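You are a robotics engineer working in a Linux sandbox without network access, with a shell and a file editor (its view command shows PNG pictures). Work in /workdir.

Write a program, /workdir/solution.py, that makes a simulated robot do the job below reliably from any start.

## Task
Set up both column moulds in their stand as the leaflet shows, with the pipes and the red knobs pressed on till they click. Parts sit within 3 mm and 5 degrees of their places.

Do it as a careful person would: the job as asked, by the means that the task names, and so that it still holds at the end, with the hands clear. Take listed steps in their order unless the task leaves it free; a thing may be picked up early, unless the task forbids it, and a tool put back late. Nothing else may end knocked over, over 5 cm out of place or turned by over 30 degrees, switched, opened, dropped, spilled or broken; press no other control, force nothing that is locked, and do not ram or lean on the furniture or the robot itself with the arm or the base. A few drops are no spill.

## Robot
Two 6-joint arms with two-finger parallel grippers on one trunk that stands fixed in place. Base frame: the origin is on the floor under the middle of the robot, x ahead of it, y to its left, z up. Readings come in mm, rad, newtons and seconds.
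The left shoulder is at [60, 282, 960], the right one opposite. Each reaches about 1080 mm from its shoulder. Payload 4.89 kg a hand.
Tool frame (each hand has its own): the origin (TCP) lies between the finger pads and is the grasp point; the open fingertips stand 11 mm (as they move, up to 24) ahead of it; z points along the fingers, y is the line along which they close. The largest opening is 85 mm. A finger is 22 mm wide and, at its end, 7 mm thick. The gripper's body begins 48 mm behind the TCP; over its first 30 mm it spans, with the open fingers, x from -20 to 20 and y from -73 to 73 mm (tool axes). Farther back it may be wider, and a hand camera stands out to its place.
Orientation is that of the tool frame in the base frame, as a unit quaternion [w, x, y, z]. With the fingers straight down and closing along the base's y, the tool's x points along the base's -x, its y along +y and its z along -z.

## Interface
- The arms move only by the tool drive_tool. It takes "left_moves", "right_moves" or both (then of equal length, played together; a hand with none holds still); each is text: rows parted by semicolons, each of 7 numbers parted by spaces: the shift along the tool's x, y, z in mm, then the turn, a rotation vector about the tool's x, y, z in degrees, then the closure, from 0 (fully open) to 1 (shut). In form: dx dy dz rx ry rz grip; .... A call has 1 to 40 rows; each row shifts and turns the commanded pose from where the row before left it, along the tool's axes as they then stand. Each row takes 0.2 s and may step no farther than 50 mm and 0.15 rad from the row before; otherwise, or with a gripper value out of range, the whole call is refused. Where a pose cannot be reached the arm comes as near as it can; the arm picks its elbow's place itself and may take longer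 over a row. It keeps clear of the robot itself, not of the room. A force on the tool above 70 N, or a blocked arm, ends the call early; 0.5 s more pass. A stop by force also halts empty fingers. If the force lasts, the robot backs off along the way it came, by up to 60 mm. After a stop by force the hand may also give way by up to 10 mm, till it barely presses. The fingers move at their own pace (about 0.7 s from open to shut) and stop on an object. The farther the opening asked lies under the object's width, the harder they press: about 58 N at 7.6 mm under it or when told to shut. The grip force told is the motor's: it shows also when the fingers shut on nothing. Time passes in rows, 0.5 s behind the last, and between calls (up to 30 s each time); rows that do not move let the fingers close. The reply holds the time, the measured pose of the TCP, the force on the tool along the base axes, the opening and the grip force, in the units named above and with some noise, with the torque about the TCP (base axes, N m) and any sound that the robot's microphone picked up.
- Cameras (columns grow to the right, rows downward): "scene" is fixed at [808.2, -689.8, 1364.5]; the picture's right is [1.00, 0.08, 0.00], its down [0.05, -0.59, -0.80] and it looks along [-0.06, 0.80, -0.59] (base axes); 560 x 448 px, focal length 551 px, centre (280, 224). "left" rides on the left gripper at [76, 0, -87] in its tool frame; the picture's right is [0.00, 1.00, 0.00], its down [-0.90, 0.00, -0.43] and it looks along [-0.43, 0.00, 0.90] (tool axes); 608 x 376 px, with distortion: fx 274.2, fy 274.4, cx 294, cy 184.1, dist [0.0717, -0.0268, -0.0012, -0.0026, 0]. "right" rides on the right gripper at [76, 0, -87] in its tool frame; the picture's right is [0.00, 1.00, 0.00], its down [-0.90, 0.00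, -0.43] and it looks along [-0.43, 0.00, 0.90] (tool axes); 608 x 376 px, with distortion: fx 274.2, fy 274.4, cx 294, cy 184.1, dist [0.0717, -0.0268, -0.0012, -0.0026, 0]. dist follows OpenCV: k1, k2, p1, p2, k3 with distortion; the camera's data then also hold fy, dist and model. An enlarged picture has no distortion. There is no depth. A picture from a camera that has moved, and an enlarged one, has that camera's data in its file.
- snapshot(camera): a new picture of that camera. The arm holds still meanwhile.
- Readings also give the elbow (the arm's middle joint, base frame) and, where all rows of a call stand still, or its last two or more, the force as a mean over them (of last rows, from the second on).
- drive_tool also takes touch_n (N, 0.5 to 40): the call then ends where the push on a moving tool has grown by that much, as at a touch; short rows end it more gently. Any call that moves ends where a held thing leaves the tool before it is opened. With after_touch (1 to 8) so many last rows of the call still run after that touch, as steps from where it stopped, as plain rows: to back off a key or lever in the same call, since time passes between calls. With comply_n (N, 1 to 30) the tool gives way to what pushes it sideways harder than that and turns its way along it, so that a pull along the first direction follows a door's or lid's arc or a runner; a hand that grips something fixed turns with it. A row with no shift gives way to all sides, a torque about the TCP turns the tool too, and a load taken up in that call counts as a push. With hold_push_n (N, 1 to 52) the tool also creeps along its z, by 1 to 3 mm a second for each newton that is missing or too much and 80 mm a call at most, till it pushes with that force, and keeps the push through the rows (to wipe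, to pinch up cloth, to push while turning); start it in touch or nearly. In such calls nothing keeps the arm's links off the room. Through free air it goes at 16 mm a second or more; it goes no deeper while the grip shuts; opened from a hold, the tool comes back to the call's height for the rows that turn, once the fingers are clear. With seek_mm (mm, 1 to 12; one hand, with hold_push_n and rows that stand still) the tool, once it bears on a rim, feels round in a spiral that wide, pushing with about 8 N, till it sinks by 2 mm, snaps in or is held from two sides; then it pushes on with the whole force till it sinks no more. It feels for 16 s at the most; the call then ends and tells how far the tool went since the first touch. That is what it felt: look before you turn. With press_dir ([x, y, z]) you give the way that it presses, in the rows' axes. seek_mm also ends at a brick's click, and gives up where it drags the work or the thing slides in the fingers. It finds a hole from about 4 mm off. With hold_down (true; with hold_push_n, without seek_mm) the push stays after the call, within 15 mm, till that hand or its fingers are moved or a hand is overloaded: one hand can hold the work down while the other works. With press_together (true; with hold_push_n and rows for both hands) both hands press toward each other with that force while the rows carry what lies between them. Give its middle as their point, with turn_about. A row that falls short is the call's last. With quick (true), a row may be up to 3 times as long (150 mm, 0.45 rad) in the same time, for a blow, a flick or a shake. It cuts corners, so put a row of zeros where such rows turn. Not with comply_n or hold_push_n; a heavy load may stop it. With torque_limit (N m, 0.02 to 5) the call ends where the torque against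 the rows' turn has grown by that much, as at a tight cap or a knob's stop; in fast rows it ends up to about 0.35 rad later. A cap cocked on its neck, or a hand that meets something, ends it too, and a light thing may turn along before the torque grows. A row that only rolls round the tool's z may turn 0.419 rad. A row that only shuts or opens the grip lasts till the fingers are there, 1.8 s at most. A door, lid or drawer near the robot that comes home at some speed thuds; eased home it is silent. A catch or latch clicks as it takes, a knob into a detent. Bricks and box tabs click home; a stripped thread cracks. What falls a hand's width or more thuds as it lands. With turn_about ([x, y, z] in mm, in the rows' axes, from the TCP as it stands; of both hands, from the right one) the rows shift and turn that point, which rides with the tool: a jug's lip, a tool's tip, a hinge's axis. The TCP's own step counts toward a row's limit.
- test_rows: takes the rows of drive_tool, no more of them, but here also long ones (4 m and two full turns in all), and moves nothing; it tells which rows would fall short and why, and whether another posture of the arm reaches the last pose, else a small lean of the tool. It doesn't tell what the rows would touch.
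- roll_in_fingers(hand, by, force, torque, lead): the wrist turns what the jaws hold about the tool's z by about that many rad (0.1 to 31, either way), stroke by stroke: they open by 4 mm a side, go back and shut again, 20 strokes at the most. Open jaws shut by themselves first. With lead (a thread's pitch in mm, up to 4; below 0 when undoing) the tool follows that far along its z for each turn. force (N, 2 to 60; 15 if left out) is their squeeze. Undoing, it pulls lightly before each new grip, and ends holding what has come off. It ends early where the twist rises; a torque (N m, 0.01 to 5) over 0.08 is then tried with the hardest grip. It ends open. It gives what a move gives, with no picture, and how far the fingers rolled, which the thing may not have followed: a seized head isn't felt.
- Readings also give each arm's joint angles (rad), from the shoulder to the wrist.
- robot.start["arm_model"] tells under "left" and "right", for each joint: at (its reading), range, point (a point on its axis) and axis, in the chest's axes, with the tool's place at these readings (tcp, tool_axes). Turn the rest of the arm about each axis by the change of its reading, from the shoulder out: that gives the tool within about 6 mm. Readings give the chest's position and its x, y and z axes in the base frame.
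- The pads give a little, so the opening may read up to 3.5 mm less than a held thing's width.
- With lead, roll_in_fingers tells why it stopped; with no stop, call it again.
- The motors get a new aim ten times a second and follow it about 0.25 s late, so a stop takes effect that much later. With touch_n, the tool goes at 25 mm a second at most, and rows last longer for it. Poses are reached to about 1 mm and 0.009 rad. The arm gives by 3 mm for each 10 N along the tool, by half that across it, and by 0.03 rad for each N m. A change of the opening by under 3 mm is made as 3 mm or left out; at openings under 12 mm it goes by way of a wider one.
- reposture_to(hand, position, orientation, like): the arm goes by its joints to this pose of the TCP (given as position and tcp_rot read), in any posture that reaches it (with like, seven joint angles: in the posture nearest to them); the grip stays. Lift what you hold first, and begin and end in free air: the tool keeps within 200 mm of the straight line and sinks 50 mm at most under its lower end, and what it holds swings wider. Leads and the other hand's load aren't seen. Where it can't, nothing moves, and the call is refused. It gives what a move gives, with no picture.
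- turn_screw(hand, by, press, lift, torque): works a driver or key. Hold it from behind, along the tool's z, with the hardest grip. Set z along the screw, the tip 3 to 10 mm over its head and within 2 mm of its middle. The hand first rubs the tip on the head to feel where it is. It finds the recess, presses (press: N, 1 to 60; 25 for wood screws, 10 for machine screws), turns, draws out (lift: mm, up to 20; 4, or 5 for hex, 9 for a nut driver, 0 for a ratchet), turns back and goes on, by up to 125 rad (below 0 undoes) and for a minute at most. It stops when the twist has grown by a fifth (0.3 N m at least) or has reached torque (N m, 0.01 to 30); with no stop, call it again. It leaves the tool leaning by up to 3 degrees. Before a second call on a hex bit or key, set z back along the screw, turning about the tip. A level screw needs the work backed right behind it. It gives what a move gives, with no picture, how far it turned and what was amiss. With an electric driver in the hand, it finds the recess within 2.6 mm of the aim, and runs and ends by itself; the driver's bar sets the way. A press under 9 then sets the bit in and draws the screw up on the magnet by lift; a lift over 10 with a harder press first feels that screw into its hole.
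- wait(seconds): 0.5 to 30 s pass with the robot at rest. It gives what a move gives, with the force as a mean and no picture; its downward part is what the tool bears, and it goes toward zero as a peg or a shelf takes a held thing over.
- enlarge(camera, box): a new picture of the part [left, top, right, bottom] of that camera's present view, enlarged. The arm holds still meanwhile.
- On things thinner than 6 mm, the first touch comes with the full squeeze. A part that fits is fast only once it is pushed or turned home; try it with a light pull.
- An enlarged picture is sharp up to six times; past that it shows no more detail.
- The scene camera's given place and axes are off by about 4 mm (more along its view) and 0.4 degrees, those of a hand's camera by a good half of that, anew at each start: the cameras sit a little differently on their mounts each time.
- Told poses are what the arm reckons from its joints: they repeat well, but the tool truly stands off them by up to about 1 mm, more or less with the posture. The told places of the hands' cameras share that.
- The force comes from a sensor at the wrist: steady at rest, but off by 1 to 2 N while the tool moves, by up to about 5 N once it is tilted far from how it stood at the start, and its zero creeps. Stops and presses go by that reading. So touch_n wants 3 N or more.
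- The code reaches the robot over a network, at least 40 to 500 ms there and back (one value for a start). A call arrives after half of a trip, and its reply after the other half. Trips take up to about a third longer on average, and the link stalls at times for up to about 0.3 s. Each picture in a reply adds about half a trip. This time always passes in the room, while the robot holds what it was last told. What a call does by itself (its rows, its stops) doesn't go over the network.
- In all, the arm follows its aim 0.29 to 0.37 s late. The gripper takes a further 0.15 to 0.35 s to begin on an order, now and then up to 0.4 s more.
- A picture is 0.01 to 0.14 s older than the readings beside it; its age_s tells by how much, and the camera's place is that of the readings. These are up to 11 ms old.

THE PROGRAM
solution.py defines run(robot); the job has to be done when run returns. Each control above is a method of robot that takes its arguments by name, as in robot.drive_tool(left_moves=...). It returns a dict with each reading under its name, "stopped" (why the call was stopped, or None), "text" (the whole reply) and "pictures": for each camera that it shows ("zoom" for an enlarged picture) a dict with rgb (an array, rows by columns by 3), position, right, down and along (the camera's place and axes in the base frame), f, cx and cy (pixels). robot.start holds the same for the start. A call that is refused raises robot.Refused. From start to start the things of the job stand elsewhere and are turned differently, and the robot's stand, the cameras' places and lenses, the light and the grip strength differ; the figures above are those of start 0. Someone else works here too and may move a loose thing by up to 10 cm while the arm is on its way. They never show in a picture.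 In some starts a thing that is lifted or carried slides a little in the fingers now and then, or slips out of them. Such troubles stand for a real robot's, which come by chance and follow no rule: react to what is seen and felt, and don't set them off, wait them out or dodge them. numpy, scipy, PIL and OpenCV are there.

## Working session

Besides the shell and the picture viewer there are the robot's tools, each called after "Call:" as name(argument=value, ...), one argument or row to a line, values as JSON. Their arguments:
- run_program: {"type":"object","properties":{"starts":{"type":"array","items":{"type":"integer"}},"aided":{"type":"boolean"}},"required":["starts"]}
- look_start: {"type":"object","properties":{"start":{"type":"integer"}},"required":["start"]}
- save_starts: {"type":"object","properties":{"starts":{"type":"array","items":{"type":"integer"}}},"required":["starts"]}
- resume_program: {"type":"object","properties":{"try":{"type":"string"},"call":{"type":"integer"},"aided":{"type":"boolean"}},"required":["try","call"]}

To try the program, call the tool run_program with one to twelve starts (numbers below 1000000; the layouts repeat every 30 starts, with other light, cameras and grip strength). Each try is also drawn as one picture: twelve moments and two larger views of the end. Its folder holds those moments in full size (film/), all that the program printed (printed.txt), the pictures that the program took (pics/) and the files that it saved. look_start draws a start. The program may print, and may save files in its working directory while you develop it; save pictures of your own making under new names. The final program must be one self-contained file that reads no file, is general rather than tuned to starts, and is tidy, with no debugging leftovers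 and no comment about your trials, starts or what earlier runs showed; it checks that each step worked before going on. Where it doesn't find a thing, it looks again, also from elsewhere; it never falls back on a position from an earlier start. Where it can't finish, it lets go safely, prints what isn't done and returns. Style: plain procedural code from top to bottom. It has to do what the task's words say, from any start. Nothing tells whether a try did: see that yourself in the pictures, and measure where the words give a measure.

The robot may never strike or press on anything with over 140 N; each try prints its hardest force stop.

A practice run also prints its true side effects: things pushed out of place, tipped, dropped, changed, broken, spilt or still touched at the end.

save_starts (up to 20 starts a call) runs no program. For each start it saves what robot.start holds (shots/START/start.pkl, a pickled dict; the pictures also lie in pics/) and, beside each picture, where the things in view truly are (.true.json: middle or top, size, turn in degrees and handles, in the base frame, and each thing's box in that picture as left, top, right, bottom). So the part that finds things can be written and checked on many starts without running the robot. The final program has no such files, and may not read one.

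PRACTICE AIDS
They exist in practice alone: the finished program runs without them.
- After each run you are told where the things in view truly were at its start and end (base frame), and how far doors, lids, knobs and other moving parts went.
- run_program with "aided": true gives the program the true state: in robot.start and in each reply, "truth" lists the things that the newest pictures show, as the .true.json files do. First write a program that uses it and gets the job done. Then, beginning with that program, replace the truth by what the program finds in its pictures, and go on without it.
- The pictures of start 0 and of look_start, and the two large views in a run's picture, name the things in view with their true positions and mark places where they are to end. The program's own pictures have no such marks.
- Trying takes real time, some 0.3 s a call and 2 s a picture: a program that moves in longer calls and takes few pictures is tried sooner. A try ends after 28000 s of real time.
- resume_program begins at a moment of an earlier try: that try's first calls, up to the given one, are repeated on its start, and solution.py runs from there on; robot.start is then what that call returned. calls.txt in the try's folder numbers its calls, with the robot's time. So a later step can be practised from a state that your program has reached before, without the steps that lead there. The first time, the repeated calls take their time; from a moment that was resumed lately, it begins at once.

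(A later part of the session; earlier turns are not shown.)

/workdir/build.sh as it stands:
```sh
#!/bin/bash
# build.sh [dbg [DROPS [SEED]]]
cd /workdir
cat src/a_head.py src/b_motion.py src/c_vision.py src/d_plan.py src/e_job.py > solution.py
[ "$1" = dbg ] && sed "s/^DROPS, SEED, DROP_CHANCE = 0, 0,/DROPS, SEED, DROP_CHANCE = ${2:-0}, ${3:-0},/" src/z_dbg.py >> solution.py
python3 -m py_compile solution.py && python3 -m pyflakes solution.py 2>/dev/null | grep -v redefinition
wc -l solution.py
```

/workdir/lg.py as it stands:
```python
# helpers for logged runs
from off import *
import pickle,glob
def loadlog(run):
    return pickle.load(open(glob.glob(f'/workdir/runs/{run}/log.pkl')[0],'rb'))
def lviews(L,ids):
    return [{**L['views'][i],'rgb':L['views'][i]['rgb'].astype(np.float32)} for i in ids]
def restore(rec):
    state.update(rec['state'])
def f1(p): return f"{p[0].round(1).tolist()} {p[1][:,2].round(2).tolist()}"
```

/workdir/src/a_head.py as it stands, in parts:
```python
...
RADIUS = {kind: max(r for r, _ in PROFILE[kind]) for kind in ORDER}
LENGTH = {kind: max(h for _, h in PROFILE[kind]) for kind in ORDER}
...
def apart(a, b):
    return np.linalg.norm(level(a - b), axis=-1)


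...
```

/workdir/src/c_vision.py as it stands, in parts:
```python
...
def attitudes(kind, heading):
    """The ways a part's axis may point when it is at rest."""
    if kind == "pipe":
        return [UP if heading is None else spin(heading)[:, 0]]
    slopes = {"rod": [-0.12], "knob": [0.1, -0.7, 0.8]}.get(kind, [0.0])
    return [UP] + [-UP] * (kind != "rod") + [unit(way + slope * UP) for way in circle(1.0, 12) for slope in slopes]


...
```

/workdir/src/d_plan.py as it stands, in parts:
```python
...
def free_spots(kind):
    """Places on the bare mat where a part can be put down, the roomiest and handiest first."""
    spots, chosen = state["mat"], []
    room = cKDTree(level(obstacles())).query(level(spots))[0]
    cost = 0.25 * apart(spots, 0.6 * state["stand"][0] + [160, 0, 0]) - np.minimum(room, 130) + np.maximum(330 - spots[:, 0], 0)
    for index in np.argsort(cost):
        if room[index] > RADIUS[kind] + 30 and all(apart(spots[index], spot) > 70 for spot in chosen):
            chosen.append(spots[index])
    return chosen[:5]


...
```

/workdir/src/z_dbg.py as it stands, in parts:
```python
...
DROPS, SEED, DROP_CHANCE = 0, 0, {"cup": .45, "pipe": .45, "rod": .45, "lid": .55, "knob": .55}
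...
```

View /workdir/tmp/a.png

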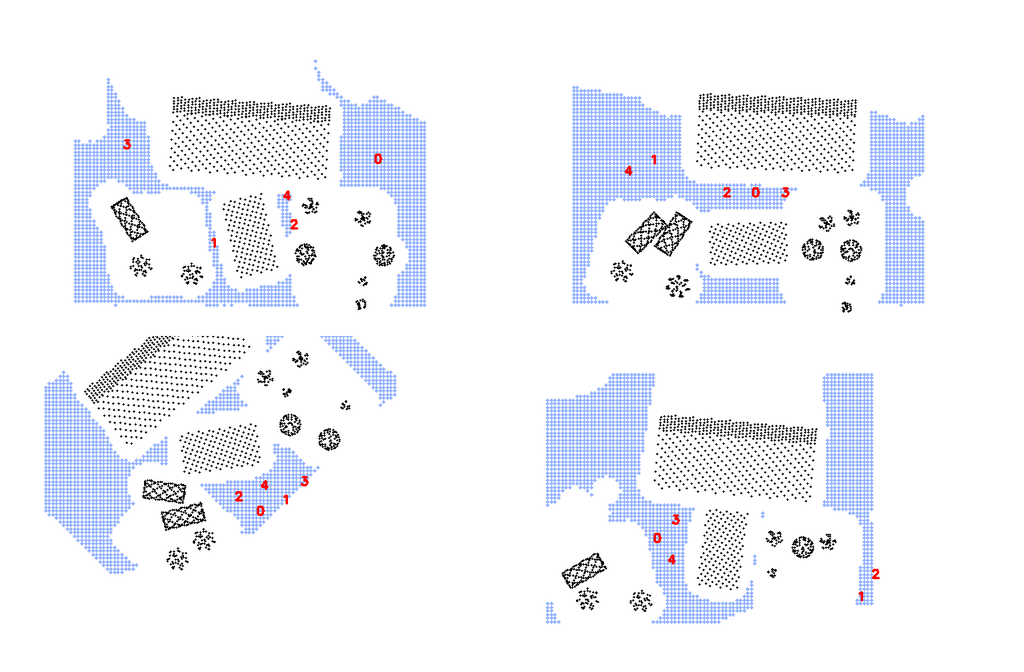

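```bash
cd /workdir && python3 - <<'E'
p='src/d_plan.py'; s=open(p).read()
s=s.replace("cost = 0.25 * apart(spots,","cost = 0.12 * apart(spots,").replace("if room[index] > RADIUS[kind] + 30 and all(apart(spots[index], spot) > 70 for spot in chosen):","if room[index] > max(RADIUS[kind], LENGTH[kind] / 2) + 25 and all(apart(spots[index], spot) > 90 for spot in chosen):").replace("return chosen[:5]","return chosen[:6]")
open(p,'w').write(s)
E
./build.sh dbg 5 0
```

```text
1727 solution.py
```

Call:
run_program(
  starts=[2,6,17,19,3,10],
  aided=true,
)

```text
start 2: the program ran to its end; ended at 1006 s after 823 calls; force stops 0; side effects: none; picture: runs/019_start2/film.png
truly, at the start (base frame, mm): column stand middle [625.0, 48.0, 750.0], turned -2.0 degrees; end cup middle [550.0, 410.0, 761.0], turned -70.0 degrees; pull rod middle [644.0, -102.0, 826.0], turned 166.0 degrees; guide lid middle [565.0, -135.0, 758.0], turned -92.0 degrees; end cup middle [572.0, 327.0, 761.0], turned -58.0 degrees; pull rod middle [652.0, -242.0, 826.0], turned -92.0 degrees; guide lid middle [463.0, -118.0, 758.0], turned -151.0 degrees; column pipe middle [698.0, 431.0, 774.0], turned 176.0 degrees; pull knob middle [633.0, -342.0, 751.0], turned -113.0 degrees; column pipe middle [644.0, 378.0, 774.0], turned 17.0 degrees; pull knob middle [479.0, -236.0, 760.0], turned 88.0 degrees; face cloth middle [761.0, -507.0, 760.0], its own corners [[781.0, -433.0, 745.0], [705.0, -496.0, 743.0], [739.0, -650.0, 743.0], [858.0, -446.0, 745.0]], 35% lying open; rod board middle [568.0, -187.0, 744.0], turned -92.0 degrees; pipe board middle [617.0, 379.0, 744.0], turned -70.0 degrees; column mould leaflet middle [910.0, 70.0, 873.0], turned -93.0 degrees
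truly, at the end (base frame, mm): column stand middle [625.0, 48.0, 750.0], turned -2.0 degrees; end cup middle [678.0, 46.0, 760.0], turned 29.0 degrees; pull rod middle [644.0, -102.0, 826.0], turned 166.0 degrees; guide lid middle [565.0, -135.0, 758.0], turned -92.0 degrees; end cup middle [572.0, 50.0, 760.0], turned -78.0 degrees; pull rod middle [652.0, -242.0, 826.0], turned -92.0 degrees; guide lid middle [463.0, -118.0, 758.0], turned -151.0 degrees; column pipe middle [1174.0, 511.0, 765.0], turned 1.0 degrees; pull knob middle [633.0, -342.0, 751.0], turned -113.0 degrees; column pipe middle [678.0, 46.0, 807.0], turned -89.0 degrees; pull knob middle [479.0, -236.0, 760.0], turned 88.0 degrees
cpu 108s Not sure: the pipe of mould 2 is in place and was pressed, but no click was heard. | carry! fit_one! insert! is_seated! lose! put_down! search_table!

start 6: the program ran to its end; ended at 1123 s after 772 calls; force stops 0; side effects: none; picture: runs/019_start6/film.png
truly, at the start (base frame, mm): column stand middle [488.0, 125.0, 750.0], turned 172.0 degrees; end cup middle [351.0, 496.0, 761.0], turned -80.0 degrees; pull rod middle [522.0, -18.0, 826.0], turned -177.0 degrees; guide lid middle [496.0, -98.0, 758.0], turned 172.0 degrees; end cup middle [345.0, 348.0, 761.0], turned -61.0 degrees; pull rod middle [511.0, -167.0, 826.0], turned -95.0 degrees; guide lid middle [346.0, -40.0, 758.0], turned 163.0 degrees; column pipe middle [492.0, 522.0, 774.0], turned -169.0 degrees; pull knob middle [426.0, -13.0, 760.0], turned -68.0 degrees; column pipe middle [428.0, 509.0, 774.0], turned 30.0 degrees; pull knob middle [338.0, -153.0, 760.0], turned 85.0 degrees; rod board middle [430.0, -108.0, 744.0], turned -95.0 degrees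; pipe board middle [411.0, 454.0, 744.0], turned -80.0 degrees; column mould leaflet middle [740.0, 91.0, 873.0], turned -95.0 degrees; face cloth middle [611.0, -407.0, 760.0], its own corners [[630.0, -334.0, 745.0], [555.0, -396.0, 743.0], [589.0, -551.0, 743.0], [707.0, -346.0, 745.0]], 35% lying open
truly, at the end (base frame, mm): column stand middle [488.0, 125.0, 750.0], turned 172.0 degrees; end cup middle [437.0, 133.0, 760.0], turned -112.0 degrees; pull rod middle [541.0, 119.0, 829.0], turned 179.0 degrees; guide lid middle [541.0, 118.0, 864.0], turned -172.0 degrees; end cup middle [540.0, 118.0, 760.0], turned -65.0 degrees; pull rod middle [437.0, 134.0, 829.0], turned -79.0 degrees; guide lid middle [437.0, 134.0, 864.0], turned 152.0 degrees; column pipe middle [437.0, 133.0, 807.0], turned 161.0 degrees; pull knob middle [437.0, 134.0, 906.0], turned -72.0 degrees; column pipe middle [540.0, 118.0, 807.0], turned -40.0 degrees; pull knob middle [541.0, 119.0, 906.0], turned 86.0 degrees; pipe board middle [411.0, 454.0, 744.0], turned -80.0 degrees; face cloth middle [611.0, -407.0, 760.0], its own corners [[630.0, -334.0, 745.0], [555.0, -396.0, 743.0], [589.0, -551.0, 743.0], [707.0, -346.0, 745.0]], 35% lying open
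cpu 187s Both moulds are set up. | carry! insert! is_seated! lose! put_down!

start 17: the program ran to its end; ended at 1016 s after 684 calls; force stops 0; side effects: none; picture: runs/019_start17/film.png
truly, at the start (base frame, mm): column stand middle [405.0, 53.0, 750.0], turned 92.0 degrees; end cup middle [329.0, 401.0, 761.0], turned -104.0 degrees; pull rod middle [461.0, -162.0, 826.0], turned 27.0 degrees; guide lid middle [389.0, -125.0, 758.0], turned -91.0 degrees; end cup middle [288.0, 245.0, 759.0], turned 81.0 degrees; pull rod middle [477.0, -231.0, 826.0], turned -91.0 degrees; guide lid middle [387.0, -229.0, 758.0], turned -91.0 degrees; column pipe middle [434.0, 333.0, 774.0], turned -133.0 degrees; pull knob middle [232.0, -217.0, 754.0], turned 50.0 degrees; column pipe middle [431.0, 259.0, 774.0], turned -121.0 degrees; pull knob middle [304.0, -228.0, 760.0], turned 89.0 degrees; column mould leaflet middle [708.0, -24.0, 873.0], turned -92.0 degrees; face cloth middle [561.0, -507.0, 760.0], its own corners [[580.0, -434.0, 745.0], [505.0, -496.0, 743.0], [539.0, -651.0, 743.0], [657.0, -446.0, 745.0]], 35% lying open; pipe board middle [367.0, 339.0, 744.0], turned -104.0 degrees; rod board middle [393.0, -178.0, 744.0], turned -91.0 degrees
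truly, at the end (base frame, mm): column stand middle [405.0, 53.0, 750.0], turned 92.0 degrees; end cup middle [407.0, 2.0, 760.0], turned 24.0 degrees; pull rod middle [404.0, 105.0, 829.0], turned 36.0 degrees; guide lid middle [404.0, 104.0, 864.0], turned -106.0 degrees; end cup middle [404.0, 105.0, 760.0], turned 54.0 degrees; pull rod middle [408.0, 2.0, 829.0], turned -90.0 degrees; guide lid middle [408.0, 2.0, 864.0], turned -100.0 degrees; column pipe middle [404.0, 105.0, 807.0], turned 128.0 degrees; pull knob middle [404.0, 105.0, 906.0], turned -99.0 degrees; column pipe middle [407.0, 2.0, 807.0], turned 145.0 degrees; pull knob middle [408.0, 2.0, 906.0], turned 82.0 degrees; face cloth middle [561.0, -507.0, 760.0], its own corners [[580.0, -434.0, 745.0], [505.0, -496.0, 743.0], [539.0, -651.0, 743.0], [657.0, -446.0, 745.0]], 35% lying open; pipe board middle [367.0, 339.0, 744.0], turned -104.0 degrees
cpu 98s Both moulds are set up. | NOREACH carry! insert! is_seated! lose! put_down!

start 19: the program ran to its end; ended at 513 s after 360 calls; force stops 0; side effects: column pipe0 on the floor; picture: runs/019_start19/film.png
truly, at the start (base frame, mm): column stand middle [426.0, 16.0, 750.0], turned 13.0 degrees; end cup middle [342.0, 316.0, 761.0], turned -83.0 degrees; pull rod middle [507.0, -149.0, 826.0], turned 152.0 degrees; guide lid middle [375.0, -136.0, 756.0], turned 59.0 degrees; end cup middle [319.0, 176.0, 761.0], turned -41.0 degrees; pull rod middle [474.0, -294.0, 826.0], turned -90.0 degrees; guide lid middle [371.0, -348.0, 756.0], turned 14.0 degrees; column pipe middle [471.0, 350.0, 774.0], turned -55.0 degrees; column pipe middle [458.0, 225.0, 804.0], turned 97.0 degrees; pull knob middle [301.0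, -294.0, 760.0], turned 90.0 degrees; column mould leaflet middle [694.0, 18.0, 873.0], turned -94.0 degrees; face cloth middle [561.0, -557.0, 760.0], its own corners [[581.0, -483.0, 745.0], [505.0, -546.0, 743.0], [539.0, -700.0, 743.0], [658.0, -496.0, 745.0]], 35% lying open; pipe board middle [400.0, 270.0, 744.0], turned -83.0 degrees; rod board middle [389.0, -242.0, 744.0], turned -90.0 degrees
truly, at the end (base frame, mm): column stand middle [426.0, 16.0, 750.0], turned 13.0 degrees; end cup middle [375.0, 5.0, 760.0], turned -102.0 degrees; pull rod middle [507.0, -149.0, 826.0], turned 152.0 degrees; guide lid middle [375.0, -136.0, 756.0], turned 59.0 degrees; end cup middle [477.0, 27.0, 760.0], turned -22.0 degrees; pull rod middle [474.0, -294.0, 826.0], turned -90.0 degrees; guide lid middle [371.0, -348.0, 756.0], turned 14.0 degrees; column pipe middle [536.0, 610.0, 25.0], turned -63.0 degrees; column pipe middle [477.0, 27.0, 807.0], turned 92.0 degrees; pull knob middle [301.0, -294.0, 760.0], turned 90.0 degrees; face cloth middle [561.0, -557.0, 760.0], its own corners [[581.0, -483.0, 745.0], [505.0, -546.0, 743.0], [539.0, -700.0, 743.0], [658.0, -496.0, 745.0]], 35% lying open
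cpu 44s Not done: pipe of mould 1, rod of mould 2, rod of mould 1, lid of mould 2, lid of mould 1, knob of mould 2, knob of mould 1 | carry! fit_one! insert! lose! search_table!

start 3: the program ran to its end; ended at 1000 s after 795 calls; force stops 1, the hardest at 70 N; side effects: none; picture: runs/019_start3/film.png
truly, at the start (base frame, mm): column stand middle [509.0, 31.0, 750.0], turned 7.0 degrees; end cup middle [383.0, 397.0, 761.0], turned -82.0 degrees; pull rod middle [525.0, -131.0, 826.0], turned -168.0 degrees; guide lid middle [349.0, -89.0, 755.0], turned 174.0 degrees; end cup middle [372.0, 251.0, 761.0], turned 12.0 degrees; pull rod middle [533.0, -257.0, 826.0], turned -92.0 degrees; guide lid middle [436.0, -222.0, 758.0], turned 12.0 degrees; column pipe middle [510.0, 436.0, 774.0], turned -7.0 degrees; pull knob middle [414.0, -123.0, 760.0], turned -133.0 degrees; column pipe middle [470.0, 332.0, 774.0], turned -97.0 degrees; pull knob middle [360.0, -251.0, 760.0], turned 88.0 degrees; pipe board middle [441.0, 353.0, 744.0], turned -82.0 degrees; face cloth middle [611.0, -507.0, 760.0], its own corners [[630.0, -434.0, 745.0], [555.0, -496.0, 743.0], [589.0, -651.0, 743.0], [707.0, -446.0, 745.0]], 35% lying open; column mould leaflet middle [758.0, -25.0, 873.0], turned -94.0 degrees; rod board middle [450.0, -202.0, 744.0], turned -92.0 degrees
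truly, at the end (base frame, mm): column stand middle [509.0, 31.0, 750.0], turned 7.0 degrees; end cup middle [341.0, 193.0, 752.0], turned -89.0 degrees; pull rod middle [525.0, -131.0, 826.0], turned -168.0 degrees; guide lid middle [349.0, -89.0, 755.0], turned 174.0 degrees; end cup middle [458.0, 25.0, 760.0], turned 4.0 degrees; pull rod middle [533.0, -257.0, 826.0], turned -92.0 degrees; guide lid middle [436.0, -222.0, 758.0], turned 12.0 degrees; column pipe middle [341.0, 193.0, 799.0], turned 176.0 degrees; pull knob middle [414.0, -123.0, 760.0], turned -133.0 degrees; column pipe middle [559.0, 36.0, 803.0], turned 131.0 degrees; pull knob middle [360.0, -251.0, 760.0], turned 88.0 degrees; face cloth middle [611.0, -507.0, 760.0], its own corners [[630.0, -434.0, 745.0], [555.0, -496.0, 743.0], [589.0, -651.0, 743.0], [707.0, -446.0, 745.0]], 35% lying open; pipe board middle [441.0, 353.0, 744.0], turned -82.0 degrees
cpu 68s Not sure: the pipe of mould 2 is in place and was pressed, but no click was heard. | STOP fit_one! insert! is_seated! lose! put_down! search_table!

start 10: the program ran to its end; ended at 1035 s after 687 calls; force stops 0; side effects: none; picture: runs/019_start10/film.png
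truly, at the start (base frame, mm): column stand middle [401.0, 135.0, 750.0], turned -159.0 degrees; end cup middle [330.0, 421.0, 761.0], turned -77.0 degrees; pull rod middle [420.0, -93.0, 826.0], turned 132.0 degrees; guide lid middle [337.0, -44.0, 758.0], turned 40.0 degrees; end cup middle [335.0, 320.0, 761.0], turned 2.0 degrees; pull rod middle [476.0, -200.0, 826.0], turned -92.0 degrees; guide lid middle [359.0, -168.0, 758.0], turned 85.0 degrees; column pipe middle [440.0, 468.0, 774.0], turned -127.0 degrees; pull knob middle [281.0, -152.0, 760.0], turned -113.0 degrees; column pipe middle [531.0, 327.0, 771.0], turned -58.0 degrees; pull knob middle [303.0, -193.0, 760.0], turned 88.0 degrees; column mould leaflet middle [711.0, 201.0, 873.0], turned -78.0 degrees; face cloth middle [561.0, -457.0, 760.0], its own corners [[580.0, -384.0, 745.0], [505.0, -446.0, 743.0], [539.0, -601.0, 743.0], [657.0, -396.0, 745.0]], 35% lying open; rod board middle [393.0, -144.0, 744.0], turned -92.0 degrees; pipe board middle [392.0, 382.0, 744.0], turned -77.0 degrees
truly, at the end (base frame, mm): column stand middle [401.0, 135.0, 750.0], turned -159.0 degrees; end cup middle [353.0, 117.0, 760.0], turned -82.0 degrees; pull rod middle [354.0, 118.0, 829.0], turned 140.0 degrees; guide lid middle [451.0, 153.0, 864.0], turned 34.0 degrees; end cup middle [451.0, 153.0, 760.0], turned -7.0 degrees; pull rod middle [452.0, 153.0, 829.0], turned -73.0 degrees; guide lid middle [354.0, 118.0, 864.0], turned 0.0 degrees; column pipe middle [451.0, 153.0, 807.0], turned 161.0 degrees; pull knob middle [354.0, 118.0, 906.0], turned -91.0 degrees; column pipe middle [353.0, 117.0, 807.0], turned -37.0 degrees; pull knob middle [452.0, 153.0, 906.0], turned 88.0 degrees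; face cloth middle [561.0, -457.0, 760.0], its own corners [[580.0, -384.0, 745.0], [505.0, -446.0, 743.0], [539.0, -601.0, 743.0], [657.0, -396.0, 745.0]], 35% lying open; pipe board middle [392.0, 382.0, 744.0], turned -77.0 degrees
cpu 122s Both moulds are set up. | carry! insert! is_seated! lose! pick!
```

```bash
cd /workdir && ls && wc -l src/*.py && cat src/a_head.py src/b_motion.py
```

```text
__pycache__
build.sh
dataset.py
exp.py
lg.py
lib0.py
mont.py
off.py
pics
runs
shots
solution.py
src
start0
summ.py
t1.py
t10.py
t2.py
t3.py
t4.py
t5.py
t6.py
t7.py
t8.py
t9.py
tmp
tr.py
vw.py
  187 src/a_head.py
  109 src/b_motion.py
  520 src/c_vision.py
  237 src/d_plan.py
  496 src/e_job.py
   67 src/x_collect.py
  178 src/z_dbg.py
 1794 total
"""Set up two pull-through column moulds: cups, pipes, rods, lids and knobs, in that order.

Lengths are in mm, in the base frame. A pose is a pair (position, rotation matrix). A part's frame
has its origin in the middle of its foot and z along its axis, as it stands in the finished mould.
"""
import cv2
import numpy as np
from scipy.optimize import least_squares
from scipy.spatial import cKDTree
from scipy.spatial.transform import Rotation

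UP = np.array([0.0, 0.0, 1.0])
HANDS = ("left", "right")
OTHER = {"left": "right", "right": "left"}
SIDE = {"left": 1.0, "right": -1.0}

# The robot: arm lengths, the hand camera in the tool frame, the fingertips' lead by opening.
UPPER_ARM, FOREARM, WRIST_ASIDE, WRIST_LINK, WRIST_TO_TCP = 425.0, 392.0, 135.0, 100.0, 242.0
CAMERA_AT = np.array([76.0, 0.0, -87.0])
CAMERA_AXES = Rotation.from_euler("y", 25.5, degrees=True).as_matrix()[[1, 0, 2]] * [[1], [-1], [1]]
AIM = np.array([-np.sin(np.radians(13)), 0.0, np.cos(np.radians(13))])
TRUNK_FRONT, TRUNK_HALF_WIDTH, ROLL_LIMIT, PARK_HEIGHT = 150.0, 330.0, 168.0, 1130.0
FULL_OPENING = 85.0
TIP_LEAD = ([0, 25, 40, 55, 70, 85], [24.2, 23.8, 22.6, 20.3, 16.6, 11.3])

# The things. A profile runs up the outside as (radius, height). A ring is an edge on an end face:
# (radius, height, how steeply it must be seen, below 0 from underneath). A core is a cylinder
# (radius, from, to) that lies within the part's outside.
ORDER = ("cup", "pipe", "rod", "lid", "knob")
PROFILE = {
    "cup": [(0, 0), (28.2, 0), (29, 1), (29, 25), (0, 25)],
    "pipe": [(0, 0), (25, 0), (25, 110), (0, 110)],
    "rod": [(0, 0), (21, 0), (21, 4), (3, 4), (3, 154), (2.2, 155), (0, 155)],
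    "lid": [(0, 0), (21, 0), (22, 1.5), (22, 7), (28, 7), (28, 17), (27.2, 18), (0, 18)],
    "knob": [(0, 0), (7.8, 0), (12, 5), (11.9, 18.2), (10.7, 20.8), (8.5, 22), (0, 22)],
}
RINGS = {
    "cup": [(26.9, 25, 0.25)],
    "pipe": [(23, 110, 0.25), (23, 0, -0.25)],
    "rod": [],
    "lid": [(21.4, 18, 0.25), (8.5, 11.8, 0.6), (3.7, 11.8, 0.6), (19, 0, -0.25), (8.5, 0, -0.25)],
    "knob": [(12, 5, -1.5), (7.8, 0, -0.6), (5, 0, -0.25), (3.2, 2.2, -1.2)],
}
CORES = {"cup": [(29, 1, 25)], "pipe": [(25, 0, 110)], "rod": [(21, 0, 4), (3, 4, 154)],
         "lid": [(21, 0, 7), (28, 7, 17)], "knob": [(7.8, 0, 5), (11.8, 5, 18.5)]}
RADIUS = {kind: max(r for r, _ in PROFILE[kind]) for kind in ORDER}
LENGTH = {kind: max(h for _, h in PROFILE[kind]) for kind in ORDER}
# In the mould: the height of a part's foot over the stand's top, and how deep it goes into what takes it.
SEAT = {"cup": -12.0, "pipe": -8.0, "rod": -8.0, "lid": 95.0, "knob": 135.0}
TAKEN_BY = {"cup": (), "pipe": ("cup",), "rod": ("pipe",), "lid": ("pipe", "rod"), "knob": ("rod", "lid")}
ENTRY = {"cup": 12.0, "pipe": 21.0, "rod": 110.0, "lid": 7.0, "knob": 12.0}
# In the hand: the width between the pads, and grips as (height on the axis, the fingertips' reach past it).
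WIDTH = {"cup": 58.0, "pipe": 50.0, "rod": 6.0, "lid": 56.0, "knob": 24.0}
GRIPS = {"cup": [(19, 4.5), (21, 2), (12.5, 4)], "pipe": [(80, 14), (93, 14), (93, 5), (66, 10)],
         "rod": [(140, 12), (140, 5), (80, 10), (80, 4), (45, 8), (110, 3), (25, 4)], "lid": [(12, 6), (12, 3), (14, 1)],
         "knob": [(12, 7), (12, 3.5), (13, 0.5)]}
# Heights over the stand's top at which a dropped part may lodge.
LEDGES = {"cup": (4,), "pipe": (8,), "rod": (6, 102), "lid": (6, 100), "knob": (4, 111, 135)}
STAND_TOP, STAND_HALF, HOLE_APART, HOLE_RADIUS = 20.0, (100.0, 50.0), 104.0, 29.8
BOARD = 9.0
LEAFLET_HALF, LEAFLET_SLOPE, LEAFLET_DEPTH = (153.0, 210.0), 60.0, 193.0
NOMINAL_TABLE = 740.0
APPROACH = 45.0
CLICKING, PRESS_FORCES = ("pipe", "knob"), (15, 24, 32, 39, 45, 51)
SURE = {"cup": 0.5, "pipe": 0.42, "rod": 0.55, "lid": 0.5, "knob": 0.5}
SAMPLES = 14
RANDOM = np.random.default_rng(0)

state = {}


# ---------------------------------------------------------------- geometry

def unit(v):
    return v / (np.linalg.norm(v, axis=-1, keepdims=True) + 1e-12)


def turn(rotvec):
    return Rotation.from_rotvec(rotvec).as_matrix()


def spin(degrees):
    return turn(UP * np.radians(degrees))


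def rotvec(R):
    return Rotation.from_matrix(R).as_rotvec()


def angle(a, b):
    return np.degrees(np.arccos(np.clip(unit(a) @ unit(b), -1, 1)))


def swing(a, b):
    """The smallest rotation that takes direction a to direction b."""
    axis = np.cross(unit(a), unit(b))
    if np.linalg.norm(axis) < 1e-9:
        axis = np.cross(a, [0.0, 1.0, 0.0] if abs(unit(a)[1]) < 0.9 else UP)
    return turn(unit(axis) * np.radians(angle(a, b)))


def ramp(x, low, high):
    return np.clip((x - low) / (high - low), 0, 1)


def circle(radius, count):
    angles = np.linspace(0, 2 * np.pi, count, endpoint=False)
    return radius * np.stack([np.cos(angles), np.sin(angles), 0 * angles], 1)


def fingers_down(yaw=0.0, tilt=0.0):
    """Tool orientation; a positive tilt lifts the camera's side."""
    return spin(yaw) @ np.diag([-1.0, 1.0, -1.0]) @ turn([0, np.radians(tilt), 0])


def level(v):
    return np.asarray(v) * [1.0, 1.0, 0.0]


def apart(a, b):
    return np.linalg.norm(level(a - b), axis=-1)


def to_base(pose, points):
    return pose[0] + np.asarray(points) @ pose[1].T


def to_local(pose, points):
    return (points - pose[0]) @ pose[1]


def chained(outer, inner):
    return to_base(outer, inner[0]), outer[1] @ inner[1]


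def inverse(pose):
    return -pose[0] @ pose[1], pose[1].T


def relative(outer, pose):
    return chained(inverse(outer), pose)


def heading_of(v):
    return np.degrees(np.arctan2(v[1], v[0]))


def at_height(pose, height):
    return level(pose[0]) + height * UP, pose[1]


def shifted(pose, by):
    return pose[0] + by, pose[1]


def between(a, b, share):
    return a[0] + share * (b[0] - a[0]), turn(share * rotvec(b[1] @ a[1].T)) @ a[1]


def steps_between(a, b, step, step_turn):
    count = max(np.linalg.norm(b[0] - a[0]) / step, np.linalg.norm(rotvec(b[1] @ a[1].T)) / step_turn, 1)
    count = int(np.ceil(count))
    return [between(a, b, (k + 1) / count) for k in range(count)]


def tip_lead(opening):
    return float(np.interp(opening, *TIP_LEAD))


def gripper_boxes(opening):
    """Low and high corners of the hand's boxes in the tool frame: eight for the fingers, then four for the body."""
    y, tip = opening / 2, tip_lead(opening)
    halves = [((-11, y, tip - 38), (11, y + 7.5, tip)), ((-11, y, tip - 42), (11, y + 13, tip - 6)),
              ((-18, y * 0.6 + 5, -70), (18, y + 33, tip - 42)), ((-20, 0, -95), (20, y * 0.2 + 63, -55))]
    boxes = []
    for low, high in halves:
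        boxes += [(low, high), ((low[0], -high[1], low[2]), (high[0], -low[1], high[2]))]
    boxes += [((-20, -42, -100), (20, 42, -48)), ((-39, -39, -240), (39, 39, -100)),
              ((-55, -19, -120), (-30, 19, -80)), ((38, -16, -126), (101, 16, -81))]
    return np.array(boxes, float)


def corners(boxes):
    return np.stack([np.stack([boxes[:, i, 0], boxes[:, j, 1], boxes[:, k, 2]], -1)
                     for i in (0, 1) for j in (0, 1) for k in (0, 1)], 1)


# ---------------------------------------------------------------- moving

def tool(hand):
    w, x, y, z = state["reading"][hand + "_tcp_rot"]
    return np.array(state["reading"][hand + "_position"], float), Rotation.from_quat([x, y, z, w]).as_matrix()


def opening(hand):
    return float(state["reading"][hand + "_opening"])


def note(reply):
    """Keep a reply's readings and any click that was heard."""
    if "left_position" in reply:
        state["reading"] = reply
    sounds = [line for line in reply["text"].split("\n") if line.startswith("heard")]
    state["clicks"] += sum("snap" in line or "click" in line for line in sounds)
    return reply


def rows_for(hand, path, step, step_turn, pause=2):
    """Rows that lead through the path's poses, with still rows after each of them."""
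    closure = np.clip(1 - state["asked"][hand] / FULL_OPENING, 0, 1)
    rows, last = [], state["aim"][hand]
    for goal in path:
        for pose in steps_between(last, goal, step, step_turn) + [goal] * pause:
            move = [*to_local(last, pose[0]), *np.degrees(rotvec(last[1].T @ pose[1])), closure]
            rows.append(" ".join(f"{value:.4f}" for value in move))
            last = pose
    return rows


def drive(hand, path, step=42.0, **options):
    """Move through the poses of a path. Returns None on arrival, else why the hand stopped."""
    rows = rows_for(hand, path, step, 0.14)
    for first in range(0, len(rows), 40):
        reply = note(state["robot"].drive_tool(**{hand + "_moves": ";".join(rows[first:first + 40])}, **options))
        if reply["stopped"]:
            break
    goal, now = path[-1], tool(hand)
    short = np.linalg.norm(now[0] - goal[0]) > 3 or np.linalg.norm(rotvec(now[1] @ goal[1].T)) > 0.02
    if reply["stopped"] or short:
        state["aim"][hand] = now
        return reply["stopped"] or "fell short"
    state["aim"][hand] = between(goal, now, 0.25)
    return None


def settle(hand, goal):
    """Move to a pose near by as exactly as the arm can."""
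    for _ in range(3):
        stop = drive(hand, [goal])
        if stop not in (None, "fell short") or np.linalg.norm(tool(hand)[0] - goal[0]) < 0.7:
            return stop
        state["aim"][hand] = tool(hand)[0], state["aim"][hand][1]
    return stop


def rise(hand, height):
    for _ in range(3):
        if tool(hand)[0][2] < height - 5:
            drive(hand, [at_height(state["aim"][hand], height)])


def stand_still(hand, count, **options):
    row = rows_for(hand, [state["aim"][hand]], 42.0, 0.14)[0]
    note(state["robot"].drive_tool(**{hand + "_moves": ";".join([row] * count)}, **options))


def set_opening(hand, width):
    width = float(np.clip(width, 0, FULL_OPENING))
    if width != state["asked"][hand]:
        state["asked"][hand] = width
        stand_still(hand, 1)


def reaches(hand, path):
    """Ask the robot whether the arm can follow a path."""
    rows = rows_for(hand, path, 1000.0, 1.0, 0)
    try:
        return not note(state["robot"].test_rows(**{hand + "_moves": ";".join(rows)})).get(hand + " hand would fall short")
    except state["robot"].Refused:
        return False


def posture(hand, pose):
    """The arm's links as spheres (centre, radius) and its wrist's roll in degrees; None out of reach."""
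    base, z = state["shoulder"][hand], pose[1][:, 2]
    wrist = pose[0] - WRIST_TO_TCP * z
    out = apart(wrist, base)
    if out < WRIST_ASIDE + 60:
        return None
    ahead = spin(SIDE[hand] * np.degrees(np.arcsin(WRIST_ASIDE / out))) @ unit(level(wrist - base))
    across = np.cross(UP, ahead)
    link = unit(np.cross(z, across))
    knee = wrist - WRIST_LINK * link
    forward, rise = (knee - base) @ ahead, knee[2] - base[2]
    span = np.hypot(forward, rise)
    if not 190 < span < UPPER_ARM + FOREARM - 8 or abs(z @ across) > 0.9:
        return None
    lift = np.arctan2(rise, forward) + np.arccos((UPPER_ARM ** 2 + span ** 2 - FOREARM ** 2) / (2 * UPPER_ARM * span))
    elbow = base + UPPER_ARM * (np.cos(lift) * ahead + np.sin(lift) * UP)
    joint = knee + SIDE[hand] * WRIST_ASIDE * across
    spheres = [(*(wrist + 60 * z), 45), (*wrist, 62), (*knee, 62), (*joint, 62)]
    spheres += [(*(joint + share * (elbow - joint)), 52) for share in (0.2, 0.4, 0.6, 0.8, 1.0)]
    roll = np.degrees(np.arctan2(pose[1][:, 1] @ link, -pose[1][:, 0] @ link))
    return np.array(spheres), roll
```

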